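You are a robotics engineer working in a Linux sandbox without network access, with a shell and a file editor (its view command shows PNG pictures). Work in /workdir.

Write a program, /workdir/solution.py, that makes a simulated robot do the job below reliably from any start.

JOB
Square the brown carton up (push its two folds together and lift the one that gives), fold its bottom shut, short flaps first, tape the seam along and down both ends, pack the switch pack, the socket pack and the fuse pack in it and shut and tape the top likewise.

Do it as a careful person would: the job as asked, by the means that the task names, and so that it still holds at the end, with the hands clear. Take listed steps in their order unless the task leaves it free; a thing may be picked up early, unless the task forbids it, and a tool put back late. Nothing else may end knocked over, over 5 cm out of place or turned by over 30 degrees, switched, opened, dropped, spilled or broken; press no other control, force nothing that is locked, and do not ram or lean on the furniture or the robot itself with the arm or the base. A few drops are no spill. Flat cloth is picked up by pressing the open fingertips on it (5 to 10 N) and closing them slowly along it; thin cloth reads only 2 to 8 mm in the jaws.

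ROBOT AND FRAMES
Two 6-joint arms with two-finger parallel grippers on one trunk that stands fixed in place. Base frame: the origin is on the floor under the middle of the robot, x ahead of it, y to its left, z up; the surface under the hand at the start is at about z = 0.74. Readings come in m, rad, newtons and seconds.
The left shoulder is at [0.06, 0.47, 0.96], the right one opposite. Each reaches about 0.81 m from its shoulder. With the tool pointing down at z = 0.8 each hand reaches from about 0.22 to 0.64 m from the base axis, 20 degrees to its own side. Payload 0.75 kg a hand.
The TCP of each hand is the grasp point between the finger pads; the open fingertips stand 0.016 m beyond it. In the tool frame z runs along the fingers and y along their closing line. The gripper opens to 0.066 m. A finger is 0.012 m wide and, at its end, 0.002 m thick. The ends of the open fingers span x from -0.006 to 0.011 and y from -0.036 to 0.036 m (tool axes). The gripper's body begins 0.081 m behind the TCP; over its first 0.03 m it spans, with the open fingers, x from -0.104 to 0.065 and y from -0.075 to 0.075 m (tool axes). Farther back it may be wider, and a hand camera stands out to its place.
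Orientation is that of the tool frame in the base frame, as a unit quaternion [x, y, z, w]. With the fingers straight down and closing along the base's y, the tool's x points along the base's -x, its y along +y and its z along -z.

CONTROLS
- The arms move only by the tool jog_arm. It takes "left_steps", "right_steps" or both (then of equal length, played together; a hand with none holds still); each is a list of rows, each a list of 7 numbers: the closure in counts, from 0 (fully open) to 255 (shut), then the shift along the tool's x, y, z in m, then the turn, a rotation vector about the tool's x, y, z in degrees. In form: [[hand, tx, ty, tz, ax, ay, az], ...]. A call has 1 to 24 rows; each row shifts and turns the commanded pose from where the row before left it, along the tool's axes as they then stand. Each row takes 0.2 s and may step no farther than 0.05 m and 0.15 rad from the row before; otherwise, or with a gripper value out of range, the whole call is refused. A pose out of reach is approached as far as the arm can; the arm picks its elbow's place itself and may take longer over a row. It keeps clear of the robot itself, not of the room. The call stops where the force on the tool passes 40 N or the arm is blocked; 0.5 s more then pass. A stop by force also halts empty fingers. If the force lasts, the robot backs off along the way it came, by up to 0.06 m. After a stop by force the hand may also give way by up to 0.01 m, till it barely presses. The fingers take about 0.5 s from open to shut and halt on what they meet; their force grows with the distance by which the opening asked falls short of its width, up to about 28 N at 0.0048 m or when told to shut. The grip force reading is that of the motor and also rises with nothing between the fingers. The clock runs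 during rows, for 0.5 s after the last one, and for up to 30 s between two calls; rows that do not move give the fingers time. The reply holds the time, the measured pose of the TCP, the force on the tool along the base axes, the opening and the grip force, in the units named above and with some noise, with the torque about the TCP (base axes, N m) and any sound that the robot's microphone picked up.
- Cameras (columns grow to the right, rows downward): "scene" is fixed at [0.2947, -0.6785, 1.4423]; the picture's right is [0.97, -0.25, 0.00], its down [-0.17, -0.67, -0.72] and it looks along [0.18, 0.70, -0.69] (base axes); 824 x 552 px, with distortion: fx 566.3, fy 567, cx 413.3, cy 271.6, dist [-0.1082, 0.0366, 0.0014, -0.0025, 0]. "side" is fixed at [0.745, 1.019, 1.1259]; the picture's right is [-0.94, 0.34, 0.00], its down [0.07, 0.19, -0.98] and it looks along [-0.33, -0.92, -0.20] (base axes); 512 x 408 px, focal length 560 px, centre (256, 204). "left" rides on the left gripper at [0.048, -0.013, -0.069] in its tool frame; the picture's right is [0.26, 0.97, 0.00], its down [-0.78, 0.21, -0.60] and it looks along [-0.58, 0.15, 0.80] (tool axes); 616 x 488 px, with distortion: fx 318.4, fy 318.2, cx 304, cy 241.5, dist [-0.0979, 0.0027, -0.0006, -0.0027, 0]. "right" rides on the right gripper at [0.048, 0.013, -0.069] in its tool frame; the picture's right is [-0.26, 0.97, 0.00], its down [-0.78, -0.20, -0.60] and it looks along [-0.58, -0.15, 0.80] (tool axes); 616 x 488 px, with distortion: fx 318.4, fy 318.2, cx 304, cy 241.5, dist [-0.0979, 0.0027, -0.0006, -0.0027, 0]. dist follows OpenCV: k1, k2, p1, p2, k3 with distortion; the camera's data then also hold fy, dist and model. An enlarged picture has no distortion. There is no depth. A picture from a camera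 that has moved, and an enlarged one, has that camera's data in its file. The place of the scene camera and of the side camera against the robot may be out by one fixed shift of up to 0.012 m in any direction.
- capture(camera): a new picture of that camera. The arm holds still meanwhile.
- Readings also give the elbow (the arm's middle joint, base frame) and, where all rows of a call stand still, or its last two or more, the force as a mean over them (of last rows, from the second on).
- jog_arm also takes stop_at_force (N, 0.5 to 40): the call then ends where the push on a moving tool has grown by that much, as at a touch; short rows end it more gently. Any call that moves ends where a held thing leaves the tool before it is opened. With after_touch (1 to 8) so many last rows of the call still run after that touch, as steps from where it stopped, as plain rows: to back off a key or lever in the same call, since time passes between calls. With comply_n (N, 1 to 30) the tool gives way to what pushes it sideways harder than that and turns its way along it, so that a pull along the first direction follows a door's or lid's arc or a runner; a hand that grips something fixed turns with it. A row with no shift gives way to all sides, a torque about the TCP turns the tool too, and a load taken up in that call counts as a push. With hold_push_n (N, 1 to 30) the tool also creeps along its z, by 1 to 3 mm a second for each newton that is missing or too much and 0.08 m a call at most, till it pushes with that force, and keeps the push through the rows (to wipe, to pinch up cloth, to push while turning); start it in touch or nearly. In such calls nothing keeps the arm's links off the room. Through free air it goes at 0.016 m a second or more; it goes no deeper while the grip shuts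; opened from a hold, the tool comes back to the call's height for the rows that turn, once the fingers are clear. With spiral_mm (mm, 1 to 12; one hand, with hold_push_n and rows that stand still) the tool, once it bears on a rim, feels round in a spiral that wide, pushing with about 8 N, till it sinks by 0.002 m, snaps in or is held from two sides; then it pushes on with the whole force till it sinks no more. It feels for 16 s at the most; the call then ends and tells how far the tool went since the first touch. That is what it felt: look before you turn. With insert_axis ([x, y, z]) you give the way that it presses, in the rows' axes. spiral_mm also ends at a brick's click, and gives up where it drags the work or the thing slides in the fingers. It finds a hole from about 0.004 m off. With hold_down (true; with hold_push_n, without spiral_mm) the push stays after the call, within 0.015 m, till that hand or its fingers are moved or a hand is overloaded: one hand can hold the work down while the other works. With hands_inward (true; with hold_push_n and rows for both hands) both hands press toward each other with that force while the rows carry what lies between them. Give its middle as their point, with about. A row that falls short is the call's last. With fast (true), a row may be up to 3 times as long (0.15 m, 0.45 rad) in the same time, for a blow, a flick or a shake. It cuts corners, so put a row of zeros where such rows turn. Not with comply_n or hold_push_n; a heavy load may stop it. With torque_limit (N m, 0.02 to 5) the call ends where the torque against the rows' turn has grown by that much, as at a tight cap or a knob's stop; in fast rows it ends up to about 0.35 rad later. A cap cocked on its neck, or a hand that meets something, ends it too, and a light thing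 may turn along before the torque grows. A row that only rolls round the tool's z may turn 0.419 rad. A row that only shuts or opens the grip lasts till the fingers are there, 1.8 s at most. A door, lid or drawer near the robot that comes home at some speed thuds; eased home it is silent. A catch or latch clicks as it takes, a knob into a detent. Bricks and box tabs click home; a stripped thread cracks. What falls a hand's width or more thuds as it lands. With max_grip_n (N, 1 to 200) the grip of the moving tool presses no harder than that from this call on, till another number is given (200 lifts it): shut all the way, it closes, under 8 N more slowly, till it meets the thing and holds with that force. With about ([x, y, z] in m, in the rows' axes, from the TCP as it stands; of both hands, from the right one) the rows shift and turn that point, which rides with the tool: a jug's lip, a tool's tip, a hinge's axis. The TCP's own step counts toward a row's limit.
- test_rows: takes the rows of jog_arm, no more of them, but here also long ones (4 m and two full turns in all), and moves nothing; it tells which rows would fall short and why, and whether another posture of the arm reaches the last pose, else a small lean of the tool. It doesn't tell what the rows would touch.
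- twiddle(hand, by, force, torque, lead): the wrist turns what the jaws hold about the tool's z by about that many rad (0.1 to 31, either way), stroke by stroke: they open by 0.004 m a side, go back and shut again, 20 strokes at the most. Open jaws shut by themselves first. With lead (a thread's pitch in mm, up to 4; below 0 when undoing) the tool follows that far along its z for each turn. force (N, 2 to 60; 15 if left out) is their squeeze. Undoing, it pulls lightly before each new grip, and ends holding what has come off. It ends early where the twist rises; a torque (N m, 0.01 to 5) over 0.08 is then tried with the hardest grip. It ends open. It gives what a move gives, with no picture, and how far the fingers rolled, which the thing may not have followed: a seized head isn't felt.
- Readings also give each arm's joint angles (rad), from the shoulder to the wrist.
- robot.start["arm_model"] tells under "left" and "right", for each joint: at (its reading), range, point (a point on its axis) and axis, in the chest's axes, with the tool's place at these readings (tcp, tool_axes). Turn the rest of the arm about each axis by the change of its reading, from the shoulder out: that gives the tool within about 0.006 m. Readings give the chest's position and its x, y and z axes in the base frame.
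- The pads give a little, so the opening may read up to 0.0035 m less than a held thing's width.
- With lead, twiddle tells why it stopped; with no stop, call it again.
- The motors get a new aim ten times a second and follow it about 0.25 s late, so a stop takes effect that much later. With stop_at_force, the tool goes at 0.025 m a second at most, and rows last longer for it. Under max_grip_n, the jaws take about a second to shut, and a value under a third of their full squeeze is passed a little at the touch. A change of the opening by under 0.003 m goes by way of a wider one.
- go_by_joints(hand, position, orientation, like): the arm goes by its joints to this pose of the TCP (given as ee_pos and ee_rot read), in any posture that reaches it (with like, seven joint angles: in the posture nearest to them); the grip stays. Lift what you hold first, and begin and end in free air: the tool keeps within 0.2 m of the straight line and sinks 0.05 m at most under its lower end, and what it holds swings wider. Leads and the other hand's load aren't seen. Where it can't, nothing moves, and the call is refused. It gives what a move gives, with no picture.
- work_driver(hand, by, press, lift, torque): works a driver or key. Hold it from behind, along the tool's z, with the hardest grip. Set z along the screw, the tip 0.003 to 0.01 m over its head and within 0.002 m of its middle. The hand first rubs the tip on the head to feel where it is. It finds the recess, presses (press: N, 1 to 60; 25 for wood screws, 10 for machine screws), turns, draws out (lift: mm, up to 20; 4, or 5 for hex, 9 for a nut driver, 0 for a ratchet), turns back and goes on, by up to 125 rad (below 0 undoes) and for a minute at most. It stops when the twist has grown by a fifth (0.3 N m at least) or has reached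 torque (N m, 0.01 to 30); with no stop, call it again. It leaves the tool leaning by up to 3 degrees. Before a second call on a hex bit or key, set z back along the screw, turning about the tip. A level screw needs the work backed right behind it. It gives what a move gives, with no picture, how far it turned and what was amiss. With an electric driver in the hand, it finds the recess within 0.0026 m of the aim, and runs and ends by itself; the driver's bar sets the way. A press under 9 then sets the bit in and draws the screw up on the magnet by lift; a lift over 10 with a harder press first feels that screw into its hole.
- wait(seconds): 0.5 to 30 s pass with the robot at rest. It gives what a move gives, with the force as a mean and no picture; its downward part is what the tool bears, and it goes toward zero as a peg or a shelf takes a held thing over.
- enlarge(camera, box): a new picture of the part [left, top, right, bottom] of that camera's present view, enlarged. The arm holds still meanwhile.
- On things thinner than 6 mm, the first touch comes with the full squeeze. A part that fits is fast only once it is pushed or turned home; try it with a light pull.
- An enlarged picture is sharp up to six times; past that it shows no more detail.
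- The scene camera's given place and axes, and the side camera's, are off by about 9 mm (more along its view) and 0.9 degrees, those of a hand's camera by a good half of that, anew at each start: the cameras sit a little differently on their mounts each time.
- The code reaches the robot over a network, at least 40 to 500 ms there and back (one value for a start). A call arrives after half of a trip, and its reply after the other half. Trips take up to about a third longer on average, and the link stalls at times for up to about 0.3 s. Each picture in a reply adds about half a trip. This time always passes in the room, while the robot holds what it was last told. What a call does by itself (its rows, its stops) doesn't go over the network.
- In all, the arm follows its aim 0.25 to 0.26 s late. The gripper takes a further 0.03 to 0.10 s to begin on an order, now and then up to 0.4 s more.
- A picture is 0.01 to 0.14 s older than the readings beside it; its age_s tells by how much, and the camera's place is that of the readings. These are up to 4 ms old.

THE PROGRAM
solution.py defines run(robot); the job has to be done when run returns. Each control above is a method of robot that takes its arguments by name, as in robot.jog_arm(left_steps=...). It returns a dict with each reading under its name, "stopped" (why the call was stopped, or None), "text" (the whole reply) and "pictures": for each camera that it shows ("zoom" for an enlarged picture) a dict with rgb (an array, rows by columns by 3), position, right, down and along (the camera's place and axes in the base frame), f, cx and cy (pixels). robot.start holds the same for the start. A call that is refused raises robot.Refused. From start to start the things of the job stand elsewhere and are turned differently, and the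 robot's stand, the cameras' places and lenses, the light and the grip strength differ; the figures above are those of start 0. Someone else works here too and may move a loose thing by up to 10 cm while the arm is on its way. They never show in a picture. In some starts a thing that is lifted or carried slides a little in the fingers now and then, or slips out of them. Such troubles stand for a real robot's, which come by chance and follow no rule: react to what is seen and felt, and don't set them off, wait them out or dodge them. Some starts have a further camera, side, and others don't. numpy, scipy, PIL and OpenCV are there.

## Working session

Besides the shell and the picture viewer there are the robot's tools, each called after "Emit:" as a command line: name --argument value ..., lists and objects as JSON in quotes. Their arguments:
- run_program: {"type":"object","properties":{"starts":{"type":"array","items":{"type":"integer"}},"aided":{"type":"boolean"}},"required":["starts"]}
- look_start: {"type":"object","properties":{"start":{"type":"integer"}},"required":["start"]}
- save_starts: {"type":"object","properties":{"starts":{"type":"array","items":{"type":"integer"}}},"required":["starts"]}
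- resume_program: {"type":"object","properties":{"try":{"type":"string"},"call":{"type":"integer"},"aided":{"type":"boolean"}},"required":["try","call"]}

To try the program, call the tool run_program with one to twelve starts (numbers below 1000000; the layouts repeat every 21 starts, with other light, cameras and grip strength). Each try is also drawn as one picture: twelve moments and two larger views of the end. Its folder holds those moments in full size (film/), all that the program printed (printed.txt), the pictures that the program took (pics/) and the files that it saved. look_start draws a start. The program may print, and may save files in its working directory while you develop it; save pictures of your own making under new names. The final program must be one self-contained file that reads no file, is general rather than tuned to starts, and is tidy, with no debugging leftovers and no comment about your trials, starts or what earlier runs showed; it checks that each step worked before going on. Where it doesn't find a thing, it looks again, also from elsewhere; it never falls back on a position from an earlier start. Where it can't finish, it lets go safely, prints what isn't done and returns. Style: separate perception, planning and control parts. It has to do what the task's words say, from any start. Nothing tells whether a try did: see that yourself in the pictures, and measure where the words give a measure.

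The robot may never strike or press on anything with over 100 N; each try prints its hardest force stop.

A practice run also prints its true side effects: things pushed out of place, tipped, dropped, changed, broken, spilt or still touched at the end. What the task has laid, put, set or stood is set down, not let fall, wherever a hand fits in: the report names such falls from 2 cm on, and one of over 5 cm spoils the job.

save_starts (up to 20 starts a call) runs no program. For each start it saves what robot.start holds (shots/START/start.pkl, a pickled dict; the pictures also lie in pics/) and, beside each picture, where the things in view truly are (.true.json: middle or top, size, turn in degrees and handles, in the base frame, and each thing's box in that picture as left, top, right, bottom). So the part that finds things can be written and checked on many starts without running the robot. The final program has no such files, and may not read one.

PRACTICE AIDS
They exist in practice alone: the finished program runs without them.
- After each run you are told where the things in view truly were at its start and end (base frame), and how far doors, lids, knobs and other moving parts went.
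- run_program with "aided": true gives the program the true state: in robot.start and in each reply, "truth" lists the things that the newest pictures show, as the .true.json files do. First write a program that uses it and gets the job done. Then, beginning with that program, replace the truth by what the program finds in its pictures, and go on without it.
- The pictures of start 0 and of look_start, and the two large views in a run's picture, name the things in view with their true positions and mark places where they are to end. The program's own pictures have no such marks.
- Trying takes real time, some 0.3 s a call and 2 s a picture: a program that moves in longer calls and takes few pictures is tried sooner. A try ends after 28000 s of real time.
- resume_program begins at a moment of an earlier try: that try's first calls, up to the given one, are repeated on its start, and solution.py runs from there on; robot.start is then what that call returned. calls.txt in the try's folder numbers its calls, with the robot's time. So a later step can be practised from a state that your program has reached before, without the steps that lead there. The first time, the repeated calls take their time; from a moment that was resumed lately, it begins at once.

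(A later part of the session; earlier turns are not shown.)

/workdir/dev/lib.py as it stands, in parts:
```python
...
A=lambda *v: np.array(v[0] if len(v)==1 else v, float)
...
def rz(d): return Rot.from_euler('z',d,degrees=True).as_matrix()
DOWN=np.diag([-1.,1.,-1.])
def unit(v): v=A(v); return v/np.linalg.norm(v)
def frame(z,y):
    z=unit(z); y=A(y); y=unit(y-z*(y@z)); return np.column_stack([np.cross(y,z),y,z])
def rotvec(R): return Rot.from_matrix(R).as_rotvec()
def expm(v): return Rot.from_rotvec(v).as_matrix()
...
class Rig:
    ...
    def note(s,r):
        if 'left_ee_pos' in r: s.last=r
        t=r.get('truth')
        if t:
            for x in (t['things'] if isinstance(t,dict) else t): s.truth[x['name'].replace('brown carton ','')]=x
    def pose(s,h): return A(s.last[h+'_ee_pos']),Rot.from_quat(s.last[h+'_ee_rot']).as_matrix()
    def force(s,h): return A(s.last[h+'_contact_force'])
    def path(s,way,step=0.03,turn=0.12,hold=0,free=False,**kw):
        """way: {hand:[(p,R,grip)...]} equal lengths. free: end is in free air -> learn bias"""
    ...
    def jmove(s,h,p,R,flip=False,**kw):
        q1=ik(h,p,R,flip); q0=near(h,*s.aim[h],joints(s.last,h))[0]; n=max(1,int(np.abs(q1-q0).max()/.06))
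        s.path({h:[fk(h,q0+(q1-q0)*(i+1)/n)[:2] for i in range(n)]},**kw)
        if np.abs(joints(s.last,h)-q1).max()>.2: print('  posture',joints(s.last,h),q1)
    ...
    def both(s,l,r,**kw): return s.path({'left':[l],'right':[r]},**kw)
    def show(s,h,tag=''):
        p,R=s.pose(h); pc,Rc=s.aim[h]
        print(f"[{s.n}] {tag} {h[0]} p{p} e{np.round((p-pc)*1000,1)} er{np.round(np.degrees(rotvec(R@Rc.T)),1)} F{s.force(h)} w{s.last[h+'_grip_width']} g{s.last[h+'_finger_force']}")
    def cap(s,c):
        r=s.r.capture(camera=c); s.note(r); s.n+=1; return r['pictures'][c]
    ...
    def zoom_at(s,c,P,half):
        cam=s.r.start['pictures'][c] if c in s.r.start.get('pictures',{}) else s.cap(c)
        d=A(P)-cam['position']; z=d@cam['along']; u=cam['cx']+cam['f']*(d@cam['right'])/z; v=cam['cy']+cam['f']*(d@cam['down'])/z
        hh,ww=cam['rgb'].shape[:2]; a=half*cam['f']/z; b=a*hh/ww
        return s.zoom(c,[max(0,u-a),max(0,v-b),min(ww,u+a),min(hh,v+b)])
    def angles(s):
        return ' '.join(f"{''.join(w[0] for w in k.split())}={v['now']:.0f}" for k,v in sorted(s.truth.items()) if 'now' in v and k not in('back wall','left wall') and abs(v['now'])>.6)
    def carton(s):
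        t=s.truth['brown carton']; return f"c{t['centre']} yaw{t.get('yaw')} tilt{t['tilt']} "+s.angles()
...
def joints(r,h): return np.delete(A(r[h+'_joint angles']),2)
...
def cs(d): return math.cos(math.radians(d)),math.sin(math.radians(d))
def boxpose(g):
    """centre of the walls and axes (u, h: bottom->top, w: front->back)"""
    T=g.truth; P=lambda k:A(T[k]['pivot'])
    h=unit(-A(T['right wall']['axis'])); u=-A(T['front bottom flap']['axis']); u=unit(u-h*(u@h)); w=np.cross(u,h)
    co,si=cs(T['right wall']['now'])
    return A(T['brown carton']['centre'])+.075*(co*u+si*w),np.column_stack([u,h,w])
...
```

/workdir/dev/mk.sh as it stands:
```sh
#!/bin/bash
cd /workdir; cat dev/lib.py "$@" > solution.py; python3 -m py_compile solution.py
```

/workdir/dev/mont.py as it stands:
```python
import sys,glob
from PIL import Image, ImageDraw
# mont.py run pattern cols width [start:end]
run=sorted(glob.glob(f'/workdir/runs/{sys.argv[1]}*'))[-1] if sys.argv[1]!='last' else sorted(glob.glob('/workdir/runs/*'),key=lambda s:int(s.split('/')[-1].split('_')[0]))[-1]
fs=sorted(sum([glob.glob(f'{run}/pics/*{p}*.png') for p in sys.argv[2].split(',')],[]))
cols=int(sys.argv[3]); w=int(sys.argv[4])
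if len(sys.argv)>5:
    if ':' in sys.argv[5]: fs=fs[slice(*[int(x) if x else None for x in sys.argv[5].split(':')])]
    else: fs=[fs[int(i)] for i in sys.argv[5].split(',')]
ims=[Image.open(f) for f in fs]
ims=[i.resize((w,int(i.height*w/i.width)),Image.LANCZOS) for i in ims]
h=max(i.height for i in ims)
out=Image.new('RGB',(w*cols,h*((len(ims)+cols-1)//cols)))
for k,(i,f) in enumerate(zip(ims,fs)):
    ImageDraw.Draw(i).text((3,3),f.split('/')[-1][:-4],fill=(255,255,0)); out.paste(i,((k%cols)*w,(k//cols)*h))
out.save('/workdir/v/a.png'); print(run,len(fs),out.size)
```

```bash
cd /workdir; cat > dev/e10.py <<'EOF'
def clamp(h,C,B,t1,t2,gap):
    u,hh,w=B.T; n=u if h=='left' else -u; sy=-1 if h=='left' else 1
    R=frame(n,sy*w); R=expm(np.cross(n,-w)*math.radians(t1))@expm(np.cross(n,hh)*math.radians(t2))@R
    return C-n*gap+.0345*w-R@A(.002,sy*.0345,.016),R,0
def run(robot):
    g=Rig(robot); g.cap('scene'); print(g.carton())
    C,B=boxpose(g); u=B[:,0]; print(C,B)
    def go(C,B,t1,t2,gap,**kw):
        g.both(clamp('left',C,B,t1,t2,gap),clamp('right',C,B,t1,t2,gap),**kw)
        c,b=boxpose(g); print(g.n,'dC',np.round((c-C)*1000),'dR',np.round(np.degrees(rotvec(b@B.T))),g.angles(),g.force('left'),g.force('right'),[np.round((g.pose(h)[0]-g.aim[h][0])*1000) for h in H])
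    go(C+.12*Z,B,35,0,.17,free=True)
    go(C,B,30,0,.14,free=True)
    go(C,B,30,0,.115,step=.008)
    go(C,B,30,0,.105,step=.005)
    go(C,B,30,0,.098,step=.005)
    g.zoom_at('side',C+.05*Z,.28)
    C1=A(.38,-.08,C[2]+.12)
    go(C+.06*Z,B,30,0,.098,step=.015)
    go(C1,B,0,0,.098,step=.015,turn=.06)
    g.zoom_at('side',C+.05*Z,.28)
    for f in (30,60,90):
        B1=expm(-u*math.radians(f))@B; go(C1,B1,0,0,.098,turn=.08)
    g.zoom_at('side',C+.05*Z,.28)
    C2=A(.38,-.08,.74+.125)
    go(C2+.02*Z,B1,0,30,.098,step=.015,turn=.06)
    go(C2-.002*Z,B1,0,30,.098,step=.005)
    g.zoom_at('side',C+.05*Z,.28)
    go(C2,B1,0,30,.14,step=.008)
    go(C2+.15*Z,B1,0,40,.19)
    g.zoom_at('side',C+.05*Z,.28); g.zoom_at('scene',C+.05*Z,.28)
EOF
dev/mk.sh dev/e10.py
```

```text
(no output)
```

Emit:
resume_program --try "018_start19" --call 35 --aided true

```text
start 19: the program ran to its end; ended at 114 s after 27 calls; force stops 4, the hardest at 40 N; side effects: none; picture: runs/025_start19/film.png
truly, at the start (base frame, m): brown carton middle [0.363, -0.089, 0.742], turned -87.0 degrees; switch pack middle [0.452, 0.159, 0.757], turned -175.0 degrees; brown carton inside top [0.318, -0.091, 0.818], turned -87.0 degrees; socket pack middle [0.61, 0.132, 0.759], turned 118.0 degrees; fuse pack middle [0.63, -0.096, 0.757], turned 72.0 degrees; brown carton back wall middle [0.371, -0.238, 0.751], turned to 178.0 degrees (shut 90.0, open 0.0); brown carton right wall middle [0.373, -0.274, 0.744], turned to 2.0 degrees (shut 90.0, open 0.0); brown carton back bottom flap middle [0.282, -0.243, 0.751], turned to 0.0 degrees (shut 90.0, open 0.0); brown carton back top flap middle [0.46, -0.234, 0.751], turned to 0.0 degrees (shut 90.0, open 0.0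); brown carton right bottom flap middle [0.288, -0.278, 0.744], turned to -0.0 degrees (shut 90.0, open 0.0); brown carton right top flap middle [0.458, -0.269, 0.744], turned to -0.0 degrees (shut 90.0, open 0.0); brown carton left wall middle [0.361, -0.054, 0.748], turned to 2.0 degrees (shut 90.0, open 0.0); brown carton front bottom flap middle [0.274, -0.094, 0.742], turned to 0.0 degrees (shut 90.0, open 0.0); brown carton front top flap middle [0.452, -0.084, 0.742], turned to 0.0 degrees (shut 90.0, open 0.0); brown carton left bottom flap middle [0.276, -0.058, 0.748], turned to 0.0 degrees (shut 90.0, open 0.0); brown carton left top flap middle [0.446, -0.049, 0.748], turned to 0.0 degrees (shut 90.0, open 0.0)
truly, at the end (base frame, m): brown carton middle [0.291, -0.096, 0.866], turned -72.0 degrees; switch pack middle [0.452, 0.159, 0.757], turned -175.0 degrees; brown carton inside top [0.364, -0.072, 0.911], turned -72.0 degrees; socket pack middle [0.61, 0.132, 0.759], turned 118.0 degrees; fuse pack middle [0.63, -0.096, 0.757], turned 72.0 degrees; brown carton left bottom flap middle [0.334, 0.018, 0.951], turned to -0.0 degrees (shut 90.0, open 0.0); brown carton right bottom flap middle [0.402, -0.195, 0.951], turned to 0.0 degrees (shut 90.0, open 0.0); brown carton left wall middle [0.334, 0.018, 0.866], turned to 76.6 degrees (shut 90.0, open 0.0); brown carton right wall middle [0.402, -0.195, 0.866], turned to 76.6 degrees (shut 90.0, open 0.0); brown carton back bottom flap middle [0.444, -0.082, 0.955], turned to 0.0 degrees (shut 90.0, open 0.0); brown carton front bottom flap middle [0.292, -0.096, 0.955], turned to 0.4 degrees (shut 90.0, open 0.0); brown carton left top flap middle [0.334, 0.017, 0.782], turned to 1.1 degrees (shut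 90.0, open 0.0); brown carton back wall middle [0.445, -0.082, 0.866], turned to 103.4 degrees (shut 90.0, open 0.0); brown carton right top flap middle [0.402, -0.196, 0.782], turned to -1.2 degrees (shut 90.0, open 0.0); brown carton front top flap middle [0.292, -0.095, 0.778], turned to 1.5 degrees (shut 90.0, open 0.0); brown carton back top flap middle [0.445, -0.082, 0.778], turned to -0.8 degrees (shut 90.0, open 0.0)
truly, parts that move: brown carton back wall turns from 90 (shut) to 0 (open) degrees: 178 at the start, 45 to 178 on the way, 103.4 at the end; brown carton right wall turns from 90 (shut) to 0 (open) degrees: 2 at the start, 2 to 135.1 on the way, 76.6 at the end; brown carton back bottom flap turns from 90 (shut) to 0 (open) degrees: 0 at the start, 0 to 0 on the way, 0 at the end; brown carton back top flap turns from 90 (shut) to 0 (open) degrees: 0 at the start, -0.8 to 0 on the way, -0.8 at the end; brown carton right bottom flap turns from 90 (shut) to 0 (open) degrees: -0 at the start, -0 to -0 on the way, 0 at the end; brown carton right top flap turns from 90 (shut) to 0 (open) degrees: -0 at the start, -1.4 to -0 on the way, -1.2 at the end; brown carton left wall turns from 90 (shut) to 0 (open) degrees: 2 at the start, 2 to 135.1 on the way, 76.6 at the end; brown carton front bottom flap turns from 90 (shut) to 0 (open) degrees: 0 at the start, 0 to 0.4 on the way, 0.4 at the end
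c[0.339, -0.1, 0.742] yaw-83.0 tilt0 ftf=1 ltf=1 rtf=-1 rw=92
[ 0.3386 -0.0968  0.8169] [[ 0.1203  0.9927  0.    ]
 [-0.9927  0.1203  0.    ]
 [ 0.     -0.      1.    ]]
2 dC [   0.    0. -120.] dR [0. 0. 0.] ftf=1 ltf=1 rtf=-1 rw=92 [ 5.9 -2.9 -3.4] [-6.6  1.8  0.1] [array([-0.,  1., -2.]), array([1., 1., 3.])]
3 dC [0. 0. 0.] dR [0. 0. 0.] ftf=1 ltf=1 rtf=-1 rw=92 [-3.3  3.9  3.4] [-5.4 -2.8  3.5] [array([ 1., -1.,  1.]), array([0., 3., 1.])]
4 dC [ 1. -5.  0.] dR [0. 0. 0.] ftf=1 ltf=1 rtf=-1 rw=88 [-3.7  6.7  3.8] [-2.3 -3.1  2.8] [array([ 1.,  0., -0.]), array([ 3., -1., -0.])]
5 dC [ 7. -8.  0.] dR [0. 0. 2.] ftf=1 ltf=1 rtf=-1 rw=88 [-10.   19.1   9.3] [  0.2 -13.1   3.2] [array([ 3.,  6., -0.]), array([ 12., -13.,  -1.])]
6 dC [ 12. -10.  -0.] dR [0. 0. 3.] ftf=1 ltf=1 rtf=-1 rw=87 [-14.1  27.   10.9] [  0.1 -18.7   4.6] [array([ 4.,  8., -0.]), array([ 20., -22.,  -1.])]
9 dC [ 11. -23.  -5.] dR [-3. -2.  1.] ftf=1 ltf=1 rtf=-1 rw=114 [-1.6 11.7 -7.7] [ 1.  -8.9 -4.9] [array([  3.,  10., -13.]), array([ 12., -15.,  -1.])]
10 dC [ 12. -18.  -3.] dR [-1. -4.  4.] ftf=1 ltf=1 rtf=-1 rw=85 [-7.8 14.2  3.2] [ -2.4 -12.3   2.9] [array([ 3.,  6., -7.]), array([ 18., -24.,  -0.])]
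13 dC [ 11. -18.  -8.] dR [-7. -5.  3.] ftf=1 ltf=1 rtf=-1 rw=76 [-4.8 13.1  1.3] [  3.5 -12.5   2.2] [array([ 5.,  8., -9.]), array([ 19., -24.,   0.])]
14 dC [  6. -19. -10.] dR [-13.  -4.   6.] ftf=1 ltf=1 rtf=-1 rw=71 [-3.9 13.8  0.5] [  3.9 -14.4   2.3] [array([  2.,   7., -10.]), array([ 19., -24.,  -0.])]
15 dC [  3. -21. -11.] dR [-17.  -3.  11.] ftf=1 ltf=1 rtf=-1 rw=74 [-0.9 13.  -1.5] [  9.8 -13.6  -5.5] [array([  2.,   8., -11.]), array([ 19., -25.,  -0.])]
18 dC [  6. -17.  -0.] dR [-12.   0.   9.] ltf=1 rtf=-1 rw=77 [-3.7 12.3 -0.3] [  3.  -15.5  -0.1] [array([ 8., 10., -1.]), array([ 24., -29.,   4.])]
19 dC [ -2. -15.  11.] dR [-4.  0. 12.] btf=-1 ftf=1 ltf=1 rtf=-1 rw=74 [-2.7 12.1  7.6] [  6.  -12.7   4.2] [array([ 6.,  9., -3.]), array([ 20., -26.,   1.])]
22 dC [-14. -10.   1.] dR [-0.  0. 11.] btf=-1 ftf=2 ltf=1 rtf=-1 rw=77 [ 5.  -5.9 -4.5] [ 7.5  2.4 -5.7] [array([-0., -0., -3.]), array([-1., -1., -1.])]
23 dC [ -14.  -10. -149.] dR [-0.  0. 11.] btf=-1 ftf=2 ltf=1 rtf=-1 rw=77 [ 1.3 -0.9 -5.4] [-0.3  0.3 -5. ] [array([ 0.,  0., -1.]), array([-1., -4., -2.])]
```

```bash
cd /workdir; python3 dev/mont.py last zoom 3 520
```

```text
/workdir/runs/025_start19 6 (1560, 828)
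```

View /workdir/v/a.png

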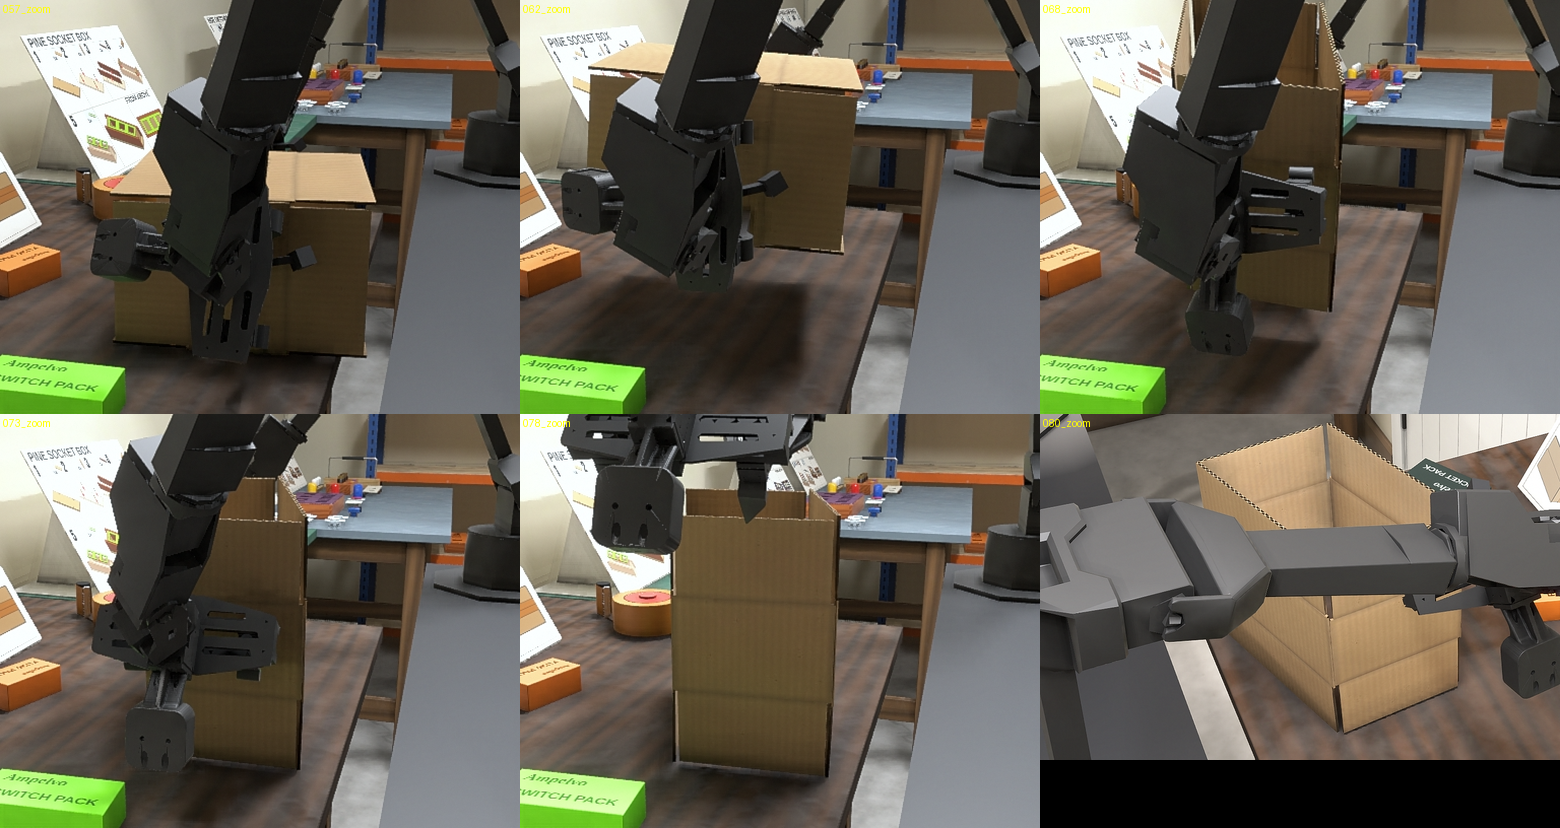

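```bash
cd /workdir
tail -3 runs/025_start19/calls.txt
cat >> dev/lib.py <<'EOF'
def part(g,name):
    t=g.truth[name]; return A(t['pivot']),unit(t['axis']),t['now']
EOF
cat > dev/e11.py <<'EOF'
def run(robot):
    g=Rig(robot); g.cap('scene'); g.cap('side'); print(g.carton())
    C,B=boxpose(g); u=B[:,0]; print(C,B)
    def st(tag=''):
        c,b=boxpose(g); print(g.n,tag,'C',c,'az %.0f'%np.degrees(math.atan2(b[1,0],b[0,0])),'h',np.round(b[:,1],2),g.angles(),g.force('left'),g.force('right'))
    g.go('left',[.22,.2,1.12],DOWN,free=True)
    P=part(g,'front bottom flap')[0]; n=B[:,2]*A(1,1,0); R=frame(-Z,-n)
    g.go('right',g.aim['right'][0]+.1*Z)
    g.jmove('right',P+.11*Z,R); g.go('right',P+.11*Z,R,60,free=True); g.show('right'); print(joints(g.last,'right'))
    g.go('right',P-.002*Z,R,step=.015); st('down')
    g.go('right',g=255,max_grip_n=15); st('grip'); g.show('right')
    g.go('right',P+.025*Z,R,step=.01); st('lift'); g.zoom_at('side',C+.05*Z,.28)
    C1=A(.39,-.07,C[2]); ang=10-np.degrees(math.atan2(u[1],u[0]))
    g.path({'right':[(C+(C1-C)*k+rz(ang*k)@(P-C)+.025*Z,rz(ang*k)@R) for k in (.25,.5,.75,1)]},turn=.08); st('turned')
    g.go('right',g.aim['right'][0]-.027*Z,step=.006); st('set'); g.zoom_at('side',C+.05*Z,.28)
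    g.go('right',g=60); g.go('right',g.aim['right'][0]+.12*Z); st('free'); print(joints(g.last,'right'))
    g.zoom_at('scene',C+.05*Z,.28)
EOF
dev/mk.sh dev/e11.py
```

```text
60 112.5 s enlarge
61 112.9 s capture
62 113.4 s enlarge
```

Emit:
resume_program --try "025_start19" --call 58 --aided true

```text
start 19: the program ran to its end; ended at 148 s after 20 calls; force stops 0; side effects: none; picture: runs/026_start19/film.png
truly, at the start (base frame, m): brown carton middle [0.363, -0.089, 0.742], turned -87.0 degrees; switch pack middle [0.452, 0.159, 0.757], turned -175.0 degrees; brown carton inside top [0.318, -0.091, 0.818], turned -87.0 degrees; socket pack middle [0.61, 0.132, 0.759], turned 118.0 degrees; fuse pack middle [0.63, -0.096, 0.757], turned 72.0 degrees; brown carton back wall middle [0.371, -0.238, 0.751], turned to 178.0 degrees (shut 90.0, open 0.0); brown carton right wall middle [0.373, -0.274, 0.744], turned to 2.0 degrees (shut 90.0, open 0.0); brown carton back bottom flap middle [0.282, -0.243, 0.751], turned to 0.0 degrees (shut 90.0, open 0.0); brown carton back top flap middle [0.46, -0.234, 0.751], turned to 0.0 degrees (shut 90.0, open 0.0); brown carton right bottom flap middle [0.288, -0.278, 0.744], turned to -0.0 degrees (shut 90.0, open 0.0); brown carton right top flap middle [0.458, -0.269, 0.744], turned to -0.0 degrees (shut 90.0, open 0.0); brown carton left wall middle [0.361, -0.054, 0.748], turned to 2.0 degrees (shut 90.0, open 0.0); brown carton front bottom flap middle [0.274, -0.094, 0.742], turned to 0.0 degrees (shut 90.0, open 0.0); brown carton front top flap middle [0.452, -0.084, 0.742], turned to 0.0 degrees (shut 90.0, open 0.0); brown carton left bottom flap middle [0.276, -0.058, 0.748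], turned to 0.0 degrees (shut 90.0, open 0.0); brown carton left top flap middle [0.446, -0.049, 0.748], turned to 0.0 degrees (shut 90.0, open 0.0)
truly, at the end (base frame, m): brown carton middle [0.376, -0.151, 0.866], turned 9.0 degrees; switch pack middle [0.452, 0.159, 0.757], turned -175.0 degrees; brown carton inside top [0.365, -0.076, 0.911], turned 9.0 degrees; socket pack middle [0.61, 0.132, 0.759], turned 118.0 degrees; fuse pack middle [0.63, -0.096, 0.757], turned 72.0 degrees; brown carton front bottom flap middle [0.376, -0.151, 0.955], turned to 0.5 degrees (shut 90.0, open 0.0); brown carton left bottom flap middle [0.269, -0.091, 0.951], turned to -0.0 degrees (shut 90.0, open 0.0); brown carton right bottom flap middle [0.49, -0.058, 0.951], turned to 0.0 degrees (shut 90.0, open 0.0); brown carton back bottom flap middle [0.383, 0.002, 0.955], turned to 0.0 degrees (shut 90.0, open 0.0); brown carton left wall middle [0.269, -0.091, 0.866], turned to 78.5 degrees (shut 90.0, open 0.0); brown carton right wall middle [0.49, -0.058, 0.866], turned to 78.5 degrees (shut 90.0, open 0.0); brown carton back wall middle [0.383, 0.002, 0.866], turned to 101.5 degrees (shut 90.0, open 0.0); brown carton front top flap middle [0.376, -0.151, 0.778], turned to 0.7 degrees (shut 90.0, open 0.0); brown carton left top flap middle [0.27, -0.091, 0.782], turned to 1.1 degrees (shut 90.0, open 0.0); brown carton right top flap middle [0.491, -0.058, 0.782], turned to -1.2 degrees (shut 90.0, open 0.0); brown carton back top flap middle [0.383, 0.002, 0.778], turned to -0.2 degrees (shut 90.0, open 0.0)
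truly, parts that move: brown carton back wall turns from 90 (shut) to 0 (open) degrees: 178 at the start, 65.9 to 178 on the way, 101.5 at the end; brown carton right wall turns from 90 (shut) to 0 (open) degrees: 2 at the start, 2 to 114.1 on the way, 78.5 at the end; brown carton back bottom flap turns from 90 (shut) to 0 (open) degrees: 0 at the start, 0 to 0 on the way, 0 at the end; brown carton back top flap turns from 90 (shut) to 0 (open) degrees: 0 at the start, -1 to 0 on the way, -0.2 at the end; brown carton right bottom flap turns from 90 (shut) to 0 (open) degrees: -0 at the start, -0 to -0 on the way, 0 at the end; brown carton right top flap turns from 90 (shut) to 0 (open) degrees: -0 at the start, -1.3 to -0 on the way, -1.2 at the end; brown carton left wall turns from 90 (shut) to 0 (open) degrees: 2 at the start, 2 to 114.1 on the way, 78.5 at the end; brown carton front bottom flap turns from 90 (shut) to 0 (open) degrees: 0 at the start, 0 to 3.4 on the way, 0.5 at the end
c[0.29, -0.095, 0.866] yaw-72.0 tilt90 btf=-1 ftf=2 ltf=1 rtf=-1 rw=76
[ 0.3648 -0.0892  0.866 ] [[ 0.3102 -0.      0.9507]
 [-0.9507 -0.      0.3102]
 [ 0.     -1.     -0.    ]]
[7]  r p[ 0.2954 -0.0958  1.0272] e[ 5.4 -0.8  0.2] er[-0.8 -1.4 -0.4] F[-2.6 -3.9  0. ] w0.0508 g0.2
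[ 1.023  0.29   1.293 -0.03   1.562 -0.857]
8 down C [ 0.3658 -0.0892  0.866 ] az -72 h [-0. -0. -1.] fbf=1 ftf=1 ltf=1 rtf=-1 rw=76 [ 1.1 -1.3 -0.9] [ 1.3  3.4 11.1]
9 grip C [ 0.3628 -0.09    0.866 ] az -72 h [-0. -0. -1.] fbf=3 ftf=2 ltf=1 rtf=-1 rw=76 [ 1.3 -1.5  0.7] [1.5 2.4 8.4]
[9]  r p[ 0.2904 -0.0956  0.9195] e[ 0.4 -0.6  4.5] er[ 0.1 -0.4  0.6] F[1.5 2.4 8.4] w0.0026 g16.1
10 lift C [ 0.3575 -0.0937  0.8806] az -73 h [-0.07 -0.03 -1.  ] fbf=1 ftf=1 ltf=1 rtf=-1 rw=78 [ 1.2 -1.9 -0.5] [ 0.2 -0.5 -5.6]
13 turned C [ 0.3803 -0.0781  0.8901] az 9 h [-0.04 -0.01 -1.  ] fbf=1 ftf=1 ltf=1 rtf=-1 rw=78 [ 1.5 -1.5 -1.2] [-7.6 -6.1 -3.4]
14 set C [ 0.3818 -0.0761  0.8689] az 9 h [-0.03 -0.   -1.  ] fbf=1 ftf=1 ltf=1 rtf=-1 rw=78 [ 0.2 -2.4 -0.1] [ 0.6  4.1 11.3]
18 free C [ 0.3798 -0.0761  0.866 ] az 9 h [-0. -0. -1.] ftf=1 ltf=1 rtf=-1 rw=78 [-0.2 -1.8 -0.7] [ 0.2 -0.4 -3.8]
[ 0.78   0.349  1.18   0.003  1.62  -2.546]
```

```bash
cd /workdir; python3 dev/mont.py last zoom 3 520
```

```text
/workdir/runs/026_start19 3 (1560, 414)
```

View /workdir/v/a.png

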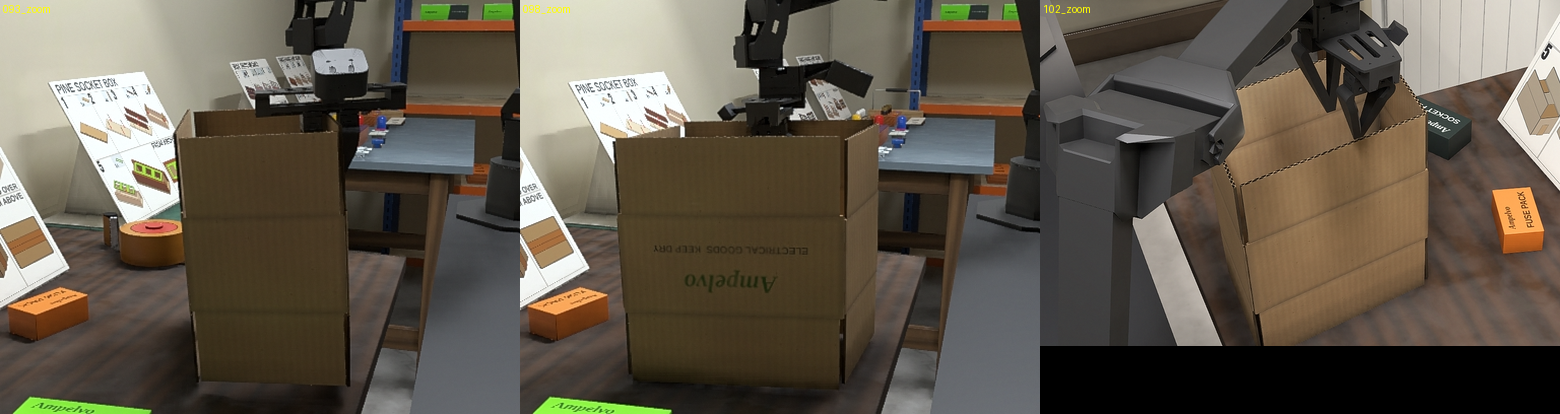

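```bash
cd /workdir
tail -4 runs/026_start19/calls.txt
cat >> dev/lib.py <<'EOF'
def status(g,tag=''):
    c,b=boxpose(g); print(g.n,tag,'C',np.round(c,3),'az%.0f'%np.degrees(math.atan2(b[1,0],b[0,0])),'h',np.round(b[:2,1],2),g.angles(),np.round(g.force('left')),np.round(g.force('right')))
def inward(g,name):
    P,ax,now=part(g,name); n=unit(np.cross(ax,Z)); return P,n
def tipat(P,R): return P-R@A(.002,0,.016)
EOF
cat > dev/e12.py <<'EOF'
def run(robot):
    g=Rig(robot); g.cap('scene'); g.cap('side'); status(g)
    P,n=inward(g,'left bottom flap'); print(P,n)
    R=frame(-Z,-np.cross(Z,n)) ; print(R)
    def at(th,r,off=0.008,**kw):
        co,si=cs(th); g.go('right',tipat(P+r*(co*Z+si*n)+off*(si*Z-co*n),R),R,255,**kw); status(g,th)
    g.go('right',P+.13*Z-.03*n,R,255,free=True); print(joints(g.last,'right'))
    at(0,.055,.03,free=True)
    for th in (0,10,20,35,50,70,90): at(th,.055 if th<60 else .045,.008 if th<60 else .003,step=.008)
    g.zoom_at('side',P,.2)
    at(90,.045,.09); g.note(robot.wait(seconds=10)); status(g)
    at(90,.03,0); at(110,.03,0,step=.005); g.zoom_at('scene',P,.2); at(90,.03,.09)
EOF
dev/mk.sh dev/e12.py
```

```text
75 145.0 s jog_arm
76 146.6 s jog_arm
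77 146.9 s capture
78 147.4 s enlarge
```

Emit:
resume_program --try "026_start19" --call 76 --aided true

```text
start 19: the program ran to its end; ended at 179 s after 20 calls; force stops 0; side effects: none; picture: runs/027_start19/film.png
truly, at the start (base frame, m): brown carton middle [0.363, -0.089, 0.742], turned -87.0 degrees; switch pack middle [0.452, 0.159, 0.757], turned -175.0 degrees; brown carton inside top [0.318, -0.091, 0.818], turned -87.0 degrees; socket pack middle [0.61, 0.132, 0.759], turned 118.0 degrees; fuse pack middle [0.63, -0.096, 0.757], turned 72.0 degrees; brown carton back wall middle [0.371, -0.238, 0.751], turned to 178.0 degrees (shut 90.0, open 0.0); brown carton right wall middle [0.373, -0.274, 0.744], turned to 2.0 degrees (shut 90.0, open 0.0); brown carton back bottom flap middle [0.282, -0.243, 0.751], turned to 0.0 degrees (shut 90.0, open 0.0); brown carton back top flap middle [0.46, -0.234, 0.751], turned to 0.0 degrees (shut 90.0, open 0.0); brown carton right bottom flap middle [0.288, -0.278, 0.744], turned to -0.0 degrees (shut 90.0, open 0.0); brown carton right top flap middle [0.458, -0.269, 0.744], turned to -0.0 degrees (shut 90.0, open 0.0); brown carton left wall middle [0.361, -0.054, 0.748], turned to 2.0 degrees (shut 90.0, open 0.0); brown carton front bottom flap middle [0.274, -0.094, 0.742], turned to 0.0 degrees (shut 90.0, open 0.0); brown carton front top flap middle [0.452, -0.084, 0.742], turned to 0.0 degrees (shut 90.0, open 0.0); brown carton left bottom flap middle [0.276, -0.058, 0.748], turned to 0.0 degrees (shut 90.0, open 0.0); brown carton left top flap middle [0.446, -0.049, 0.748], turned to 0.0 degrees (shut 90.0, open 0.0)
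truly, at the end (base frame, m): brown carton middle [0.457, -0.153, 0.866], turned 12.0 degrees; switch pack middle [0.452, 0.159, 0.757], turned -175.0 degrees; socket pack middle [0.61, 0.132, 0.759], turned 118.0 degrees; fuse pack middle [0.63, -0.096, 0.757], turned 72.0 degrees; brown carton left bottom flap middle [0.347, -0.099, 0.951], turned to 0.8 degrees (shut 90.0, open 0.0); brown carton left wall middle [0.346, -0.099, 0.866], turned to 78.3 degrees (shut 90.0, open 0.0); brown carton front bottom flap middle [0.457, -0.153, 0.955], turned to 0.2 degrees (shut 90.0, open 0.0); brown carton back bottom flap middle [0.455, 0.001, 0.955], turned to 0.0 degrees (shut 90.0, open 0.0); brown carton back wall middle [0.455, 0.001, 0.866], turned to 101.7 degrees (shut 90.0, open 0.0); brown carton left top flap middle [0.347, -0.099, 0.782], turned to 1.1 degrees (shut 90.0, open 0.0); brown carton right bottom flap middle [0.565, -0.054, 0.951], turned to 0.0 degrees (shut 90.0, open 0.0); brown carton front top flap middle [0.456, -0.152, 0.778], turned to 0.7 degrees (shut 90.0, open 0.0); brown carton back top flap middle [0.455, 0.001, 0.778], turned to -0.2 degrees (shut 90.0, open 0.0); brown carton right wall middle [0.565, -0.053, 0.866], turned to 78.3 degrees (shut 90.0, open 0.0); brown carton right top flap middle [0.566, -0.054, 0.782], turned to -1.2 degrees (shut 90.0, open 0.0)
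truly, parts that move: brown carton back wall turns from 90 (shut) to 0 (open) degrees: 178 at the start, 101.5 to 178 on the way, 101.7 at the end; brown carton right wall turns from 90 (shut) to 0 (open) degrees: 2 at the start, 2 to 78.5 on the way, 78.3 at the end; brown carton back bottom flap turns from 90 (shut) to 0 (open) degrees: 0 at the start, 0 to 0 on the way, 0 at the end; brown carton back top flap turns from 90 (shut) to 0 (open) degrees: 0 at the start, -1 to 0 on the way, -0.2 at the end; brown carton right bottom flap turns from 90 (shut) to 0 (open) degrees: -0 at the start, -0 to -0 on the way, 0 at the end; brown carton right top flap turns from 90 (shut) to 0 (open) degrees: -0 at the start, -1.2 to -0 on the way, -1.2 at the end; brown carton left wall turns from 90 (shut) to 0 (open) degrees: 2 at the start, 2 to 78.5 on the way, 78.3 at the end; brown carton front bottom flap turns from 90 (shut) to 0 (open) degrees: 0 at the start, 0 to 2.9 on the way, 0.2 at the end
2  C [ 0.379 -0.077  0.866] az9 h [-0. -0.] ftf=1 ltf=1 rtf=-1 rw=78 [ 2. -2.  0.] [ 0.  0. -4.]
[ 0.269 -0.092  0.913] [ 0.9988 -0.0499  0.    ]
[[ 0.9988 -0.0499 -0.    ]
 [-0.0499 -0.9988 -0.    ]
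 [ 0.      0.     -1.    ]]
[ 1.138  0.201  1.346 -0.017  1.583 -1.955]
4 0 C [ 0.379 -0.077  0.866] az9 h [-0. -0.] ftf=1 ltf=1 rtf=-1 rw=78 [ 1. -2.  0.] [-0.  1.  4.]
5 0 C [ 0.383 -0.077  0.866] az9 h [-0. -0.] ftf=1 lbf=2 ltf=1 rtf=-1 rw=78 [ 1. -2. -1.] [-6. -8. -2.]
6 10 C [ 0.392 -0.076  0.866] az9 h [-0. -0.] ftf=1 lbf=2 ltf=1 rtf=-1 rw=78 [ 1. -1. -0.] [-6. -8. -2.]
7 20 C [ 0.402 -0.077  0.866] az10 h [-0. -0.] ftf=1 lbf=2 ltf=1 rtf=-1 rw=78 [ 1. -1. -0.] [-5. -8. -2.]
8 35 C [ 0.418 -0.076  0.866] az11 h [-0. -0.] ftf=1 lbf=2 ltf=1 rtf=-1 rw=78 [ 2. -1.  0.] [-7. -8. -2.]
9 50 C [ 0.43  -0.077  0.866] az12 h [-0. -0.] ftf=1 lbf=2 ltf=1 rtf=-1 rw=78 [ 1. -1.  1.] [-8. -8. -1.]
10 70 C [ 0.438 -0.077  0.866] az12 h [-0. -0.] ftf=1 lbf=5 ltf=1 rtf=-1 rw=78 [ 2. -2. -0.] [-2.  2.  7.]
11 90 C [ 0.456 -0.078  0.866] az12 h [-0. -0.] ftf=1 lbf=1 ltf=1 rtf=-1 rw=78 [ 0. -0. -0.] [-1.  1.  3.]
14 90 C [ 0.456 -0.078  0.866] az12 h [-0. -0.] ftf=1 lbf=1 ltf=1 rtf=-1 rw=78 [ 1. -2. -0.] [ 0.  0. -5.]
14  C [ 0.456 -0.078  0.866] az12 h [-0. -0.] ftf=1 lbf=1 ltf=1 rtf=-1 rw=78 [ 1. -1.  1.] [ 1.  2. -2.]
15 90 C [ 0.456 -0.078  0.866] az12 h [-0. -0.] ftf=1 lbf=1 ltf=1 rtf=-1 rw=78 [ 0. -1.  0.] [2. 1. 3.]
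16 110 C [ 0.456 -0.078  0.866] az12 h [-0. -0.] ftf=1 lbf=1 ltf=1 rtf=-1 rw=78 [ 0. -2.  0.] [1. 1. 3.]
19 90 C [ 0.456 -0.078  0.866] az12 h [-0. -0.] ftf=1 lbf=1 ltf=1 rtf=-1 rw=78 [ 0.  0. -1.] [-0.  0. -4.]
```

```bash
cd /workdir; cat > dev/e13.py <<'EOF'
def run(robot):
    g=Rig(robot); g.cap('scene'); g.cap('side'); status(g)
    F={'left':inward(g,'left bottom flap'),'right':inward(g,'right bottom flap')}; print(F)
    def at(th,r,off,tilt,**kw):
        w={}
        for h in H:
            P,n=F[h]; co,si=cs(tilt); R=frame(-Z*co+n*si,np.cross(Z,n)*-1)
            co,si=cs(th); w[h]=[(tipat(P+r*(co*Z+si*n)+off*(si*Z-co*n),R),R,255)]
        g.path(w,**kw); status(g,th)
    at(0,.09,.05,35,free=True); print(joints(g.last,'left'),joints(g.last,'right'))
    at(0,.055,.03,35,free=True)
    for th in (0,15,30,50,70,90): at(th,.055 if th<60 else .045,.008 if th<60 else .003,35,step=.008)
    g.zoom_at('side',A(.37,-.09,.95),.2); g.cap('left')
    at(90,.035,.07,35); g.note(robot.wait(seconds=10)); status(g)
    at(90,.035,0,25); at(105,.035,0,25,step=.005);at(120,.035,0,25,step=.005); g.zoom_at('side',A(.37,-.09,.95),.2); at(135,.035,0,25,step=.005); at(90,.03,.09,30)
    g.cap('left'); g.cap('scene')
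EOF
dev/mk.sh dev/e13.py
```

```text
(no output)
```

Emit:
resume_program --try "025_start19" --call 58 --aided true

```text
start 19: the program ran to its end; ended at 145 s after 24 calls; force stops 0; side effects: pk carton left bottom is still touched; pk carton back bottom is still touched; pk carton right bottom is still touched; pk carton front bottom is still touched; picture: runs/028_start19/film.png
truly, at the start (base frame, m): brown carton middle [0.363, -0.089, 0.742], turned -87.0 degrees; switch pack middle [0.452, 0.159, 0.757], turned -175.0 degrees; brown carton inside top [0.318, -0.091, 0.818], turned -87.0 degrees; socket pack middle [0.61, 0.132, 0.759], turned 118.0 degrees; fuse pack middle [0.63, -0.096, 0.757], turned 72.0 degrees; brown carton back wall middle [0.371, -0.238, 0.751], turned to 178.0 degrees (shut 90.0, open 0.0); brown carton right wall middle [0.373, -0.274, 0.744], turned to 2.0 degrees (shut 90.0, open 0.0); brown carton back bottom flap middle [0.282, -0.243, 0.751], turned to 0.0 degrees (shut 90.0, open 0.0); brown carton back top flap middle [0.46, -0.234, 0.751], turned to 0.0 degrees (shut 90.0, open 0.0); brown carton right bottom flap middle [0.288, -0.278, 0.744], turned to -0.0 degrees (shut 90.0, open 0.0); brown carton right top flap middle [0.458, -0.269, 0.744], turned to -0.0 degrees (shut 90.0, open 0.0); brown carton left wall middle [0.361, -0.054, 0.748], turned to 2.0 degrees (shut 90.0, open 0.0); brown carton front bottom flap middle [0.274, -0.094, 0.742], turned to 0.0 degrees (shut 90.0, open 0.0); brown carton front top flap middle [0.452, -0.084, 0.742], turned to 0.0 degrees (shut 90.0, open 0.0); brown carton left bottom flap middle [0.276, -0.058, 0.748], turned to 0.0 degrees (shut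 90.0, open 0.0); brown carton left top flap middle [0.446, -0.049, 0.748], turned to 0.0 degrees (shut 90.0, open 0.0)
truly, at the end (base frame, m): brown carton middle [0.3, -0.129, 0.942], turned -22.0 degrees; switch pack middle [0.452, 0.159, 0.757], turned -175.0 degrees; brown carton inside top [0.328, -0.056, 0.982], turned -22.0 degrees; socket pack middle [0.61, 0.132, 0.759], turned 118.0 degrees; fuse pack middle [0.63, -0.096, 0.757], turned 72.0 degrees; brown carton left bottom flap middle [0.265, -0.048, 1.021], turned to 1.3 degrees (shut 90.0, open 0.0); brown carton right bottom flap middle [0.469, -0.134, 1.031], turned to 0.6 degrees (shut 90.0, open 0.0); brown carton left wall middle [0.267, -0.053, 0.936], turned to 46.6 degrees (shut 90.0, open 0.0); brown carton right wall middle [0.471, -0.141, 0.947], turned to 46.6 degrees (shut 90.0, open 0.0); brown carton back bottom flap middle [0.436, -0.058, 1.029], turned to 0.0 degrees (shut 90.0, open 0.0); brown carton front bottom flap middle [0.298, -0.124, 1.031], turned to -0.8 degrees (shut 90.0, open 0.0); brown carton back wall middle [0.438, -0.065, 0.941], turned to 133.4 degrees (shut 90.0, open 0.0); brown carton right top flap middle [0.473, -0.147, 0.862], turned to -1.2 degrees (shut 90.0, open 0.0); brown carton left top flap middle [0.269, -0.06, 0.851], turned to 1.0 degrees (shut 90.0, open 0.0); brown carton front top flap middle [0.301, -0.136, 0.854], turned to -0.9 degrees (shut 90.0, open 0.0); brown carton back top flap middle [0.44, -0.071, 0.852], turned to 0.3 degrees (shut 90.0, open 0.0)
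truly, parts that move: brown carton back wall turns from 90 (shut) to 0 (open) degrees: 178 at the start, 103.6 to 178 on the way, 133.4 at the end; brown carton right wall turns from 90 (shut) to 0 (open) degrees: 2 at the start, 2 to 76.4 on the way, 46.6 at the end; brown carton back bottom flap turns from 90 (shut) to 0 (open) degrees: 0 at the start, -1.5 to 0 on the way, 0 at the end; brown carton back top flap turns from 90 (shut) to 0 (open) degrees: 0 at the start, -1.4 to 0.3 on the way, 0.3 at the end; brown carton right bottom flap turns from 90 (shut) to 0 (open) degrees: -0 at the start, -0 to 7.3 on the way, 0.6 at the end; brown carton right top flap turns from 90 (shut) to 0 (open) degrees: -0 at the start, -1.2 to -0 on the way, -1.2 at the end; brown carton left wall turns from 90 (shut) to 0 (open) degrees: 2 at the start, 2 to 76.4 on the way, 46.6 at the end; brown carton front bottom flap turns from 90 (shut) to 0 (open) degrees: 0 at the start, -1.3 to 0.4 on the way, -0.8 at the end
2  C [ 0.365 -0.089  0.866] az-72 h [-0. -0.] btf=-1 ftf=2 ltf=1 rtf=-1 rw=76 [ 1. -1. -4.] [-0.  1. -4.]
{'left': (array([0.333, 0.017, 0.913]), array([ 0.0698, -0.9976,  0.    ])), 'right': (array([ 0.401, -0.196,  0.913]), array([-0.0698,  0.9976,  0.    ]))}
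3 0 C [ 0.365 -0.089  0.866] az-72 h [-0. -0.] btf=-1 ftf=2 ltf=1 rtf=-1 rw=76 [-6.  6. -3.] [-7. -2. -2.]
[0.82  0.093 1.71  0.473 0.885 2.241] [0.267 0.052 1.761 0.632 1.25  1.585]
4 0 C [ 0.365 -0.089  0.866] az-72 h [-0. -0.] btf=-1 ftf=2 ltf=1 rtf=-1 rw=76 [-0.  2.  2.] [0. 0. 3.]
5 0 C [ 0.365 -0.091  0.866] az-72 h [-0. -0.] btf=-1 ftf=2 ltf=1 rtf=-1 rw=76 [-4.  7. -2.] [-7. -4. -1.]
6 15 C [ 0.37  -0.095  0.866] az-61 h [-0. -0.] btf=-1 ftf=1 lbf=5 ltf=1 rbf=7 rtf=-1 rw=71 [-6. 10. -1.] [-6. -6. -0.]
7 30 C [ 0.376 -0.093  0.866] az-42 h [-0. -0.] bbf=-2 btf=-1 fbf=-1 ftf=1 lbf=5 ltf=1 rbf=5 rtf=-1 rw=53 [-5. 10. -2.] [-6. -5. -1.]
8 50 C [ 0.381 -0.094  0.866] az-29 h [-0. -0.] bbf=-2 btf=-1 fbf=-1 lbf=3 ltf=1 rbf=2 rtf=-1 rw=41 [-5. 10. -0.] [-6. -6.  1.]
9 70 C [ 0.379 -0.095  0.866] az-26 h [-0. -0.] bbf=-1 fbf=-1 lbf=2 ltf=1 rbf=2 rtf=-1 rw=37 [1. 1. 3.] [ 2. -2.  6.]
10 90 C [ 0.378 -0.096  0.866] az-23 h [-0. -0.] bbf=-1 fbf=-1 lbf=2 ltf=1 rbf=1 rtf=-1 rw=34 [-1.  2.  7.] [ 3. -1.  6.]
14 90 C [ 0.376 -0.118  0.906] az-19 h [ 0.11 -0.28] fbf=-1 lbf=1 ltf=1 rtf=-1 rw=42 [-0. -1. -5.] [ 0.  1. -5.]
14  C [ 0.377 -0.117  0.909] az-19 h [ 0.11 -0.27] fbf=-1 lbf=1 ltf=1 rtf=-1 rw=43 [ 1. -2. -4.] [ 1.  0. -4.]
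15 90 C [ 0.368 -0.096  0.866] az-20 h [-0. -0.] btf=-1 fbf=-1 lbf=1 ltf=1 rbf=1 rtf=-1 rw=41 [-5.  8.  6.] [ 1. -1.  4.]
16 105 C [ 0.37  -0.097  0.866] az-20 h [-0. -0.] btf=-1 fbf=-1 lbf=1 ltf=1 rbf=1 rtf=-1 rw=40 [-0.  0. 16.] [-0. -1. 13.]
17 120 C [ 0.37  -0.095  0.866] az-20 h [-0. -0.] btf=-1 fbf=-1 ftf=-1 lbf=1 ltf=1 rbf=1 rtf=-1 rw=39 [-1. -0. 20.] [ 1.  1. 15.]
20 135 C [ 0.37  -0.094  0.866] az-20 h [-0. -0.] fbf=-1 ftf=-2 lbf=1 ltf=1 rbf=1 rtf=-1 rw=39 [ 0. -5. 15.] [ 3.  4. 19.]
21 90 C [ 0.368 -0.099  0.94 ] az-22 h [ 0.02 -0.07] fbf=-1 ftf=-1 lbf=1 ltf=1 rtf=-1 rw=47 [ 1. -1. -5.] [ 0.  0. -4.]
```

```bash
cd /workdir; python3 dev/mont.py last zoom,left 2 600 -4:
```

```text
/workdir/runs/028_start19 4 (1200, 956)
```

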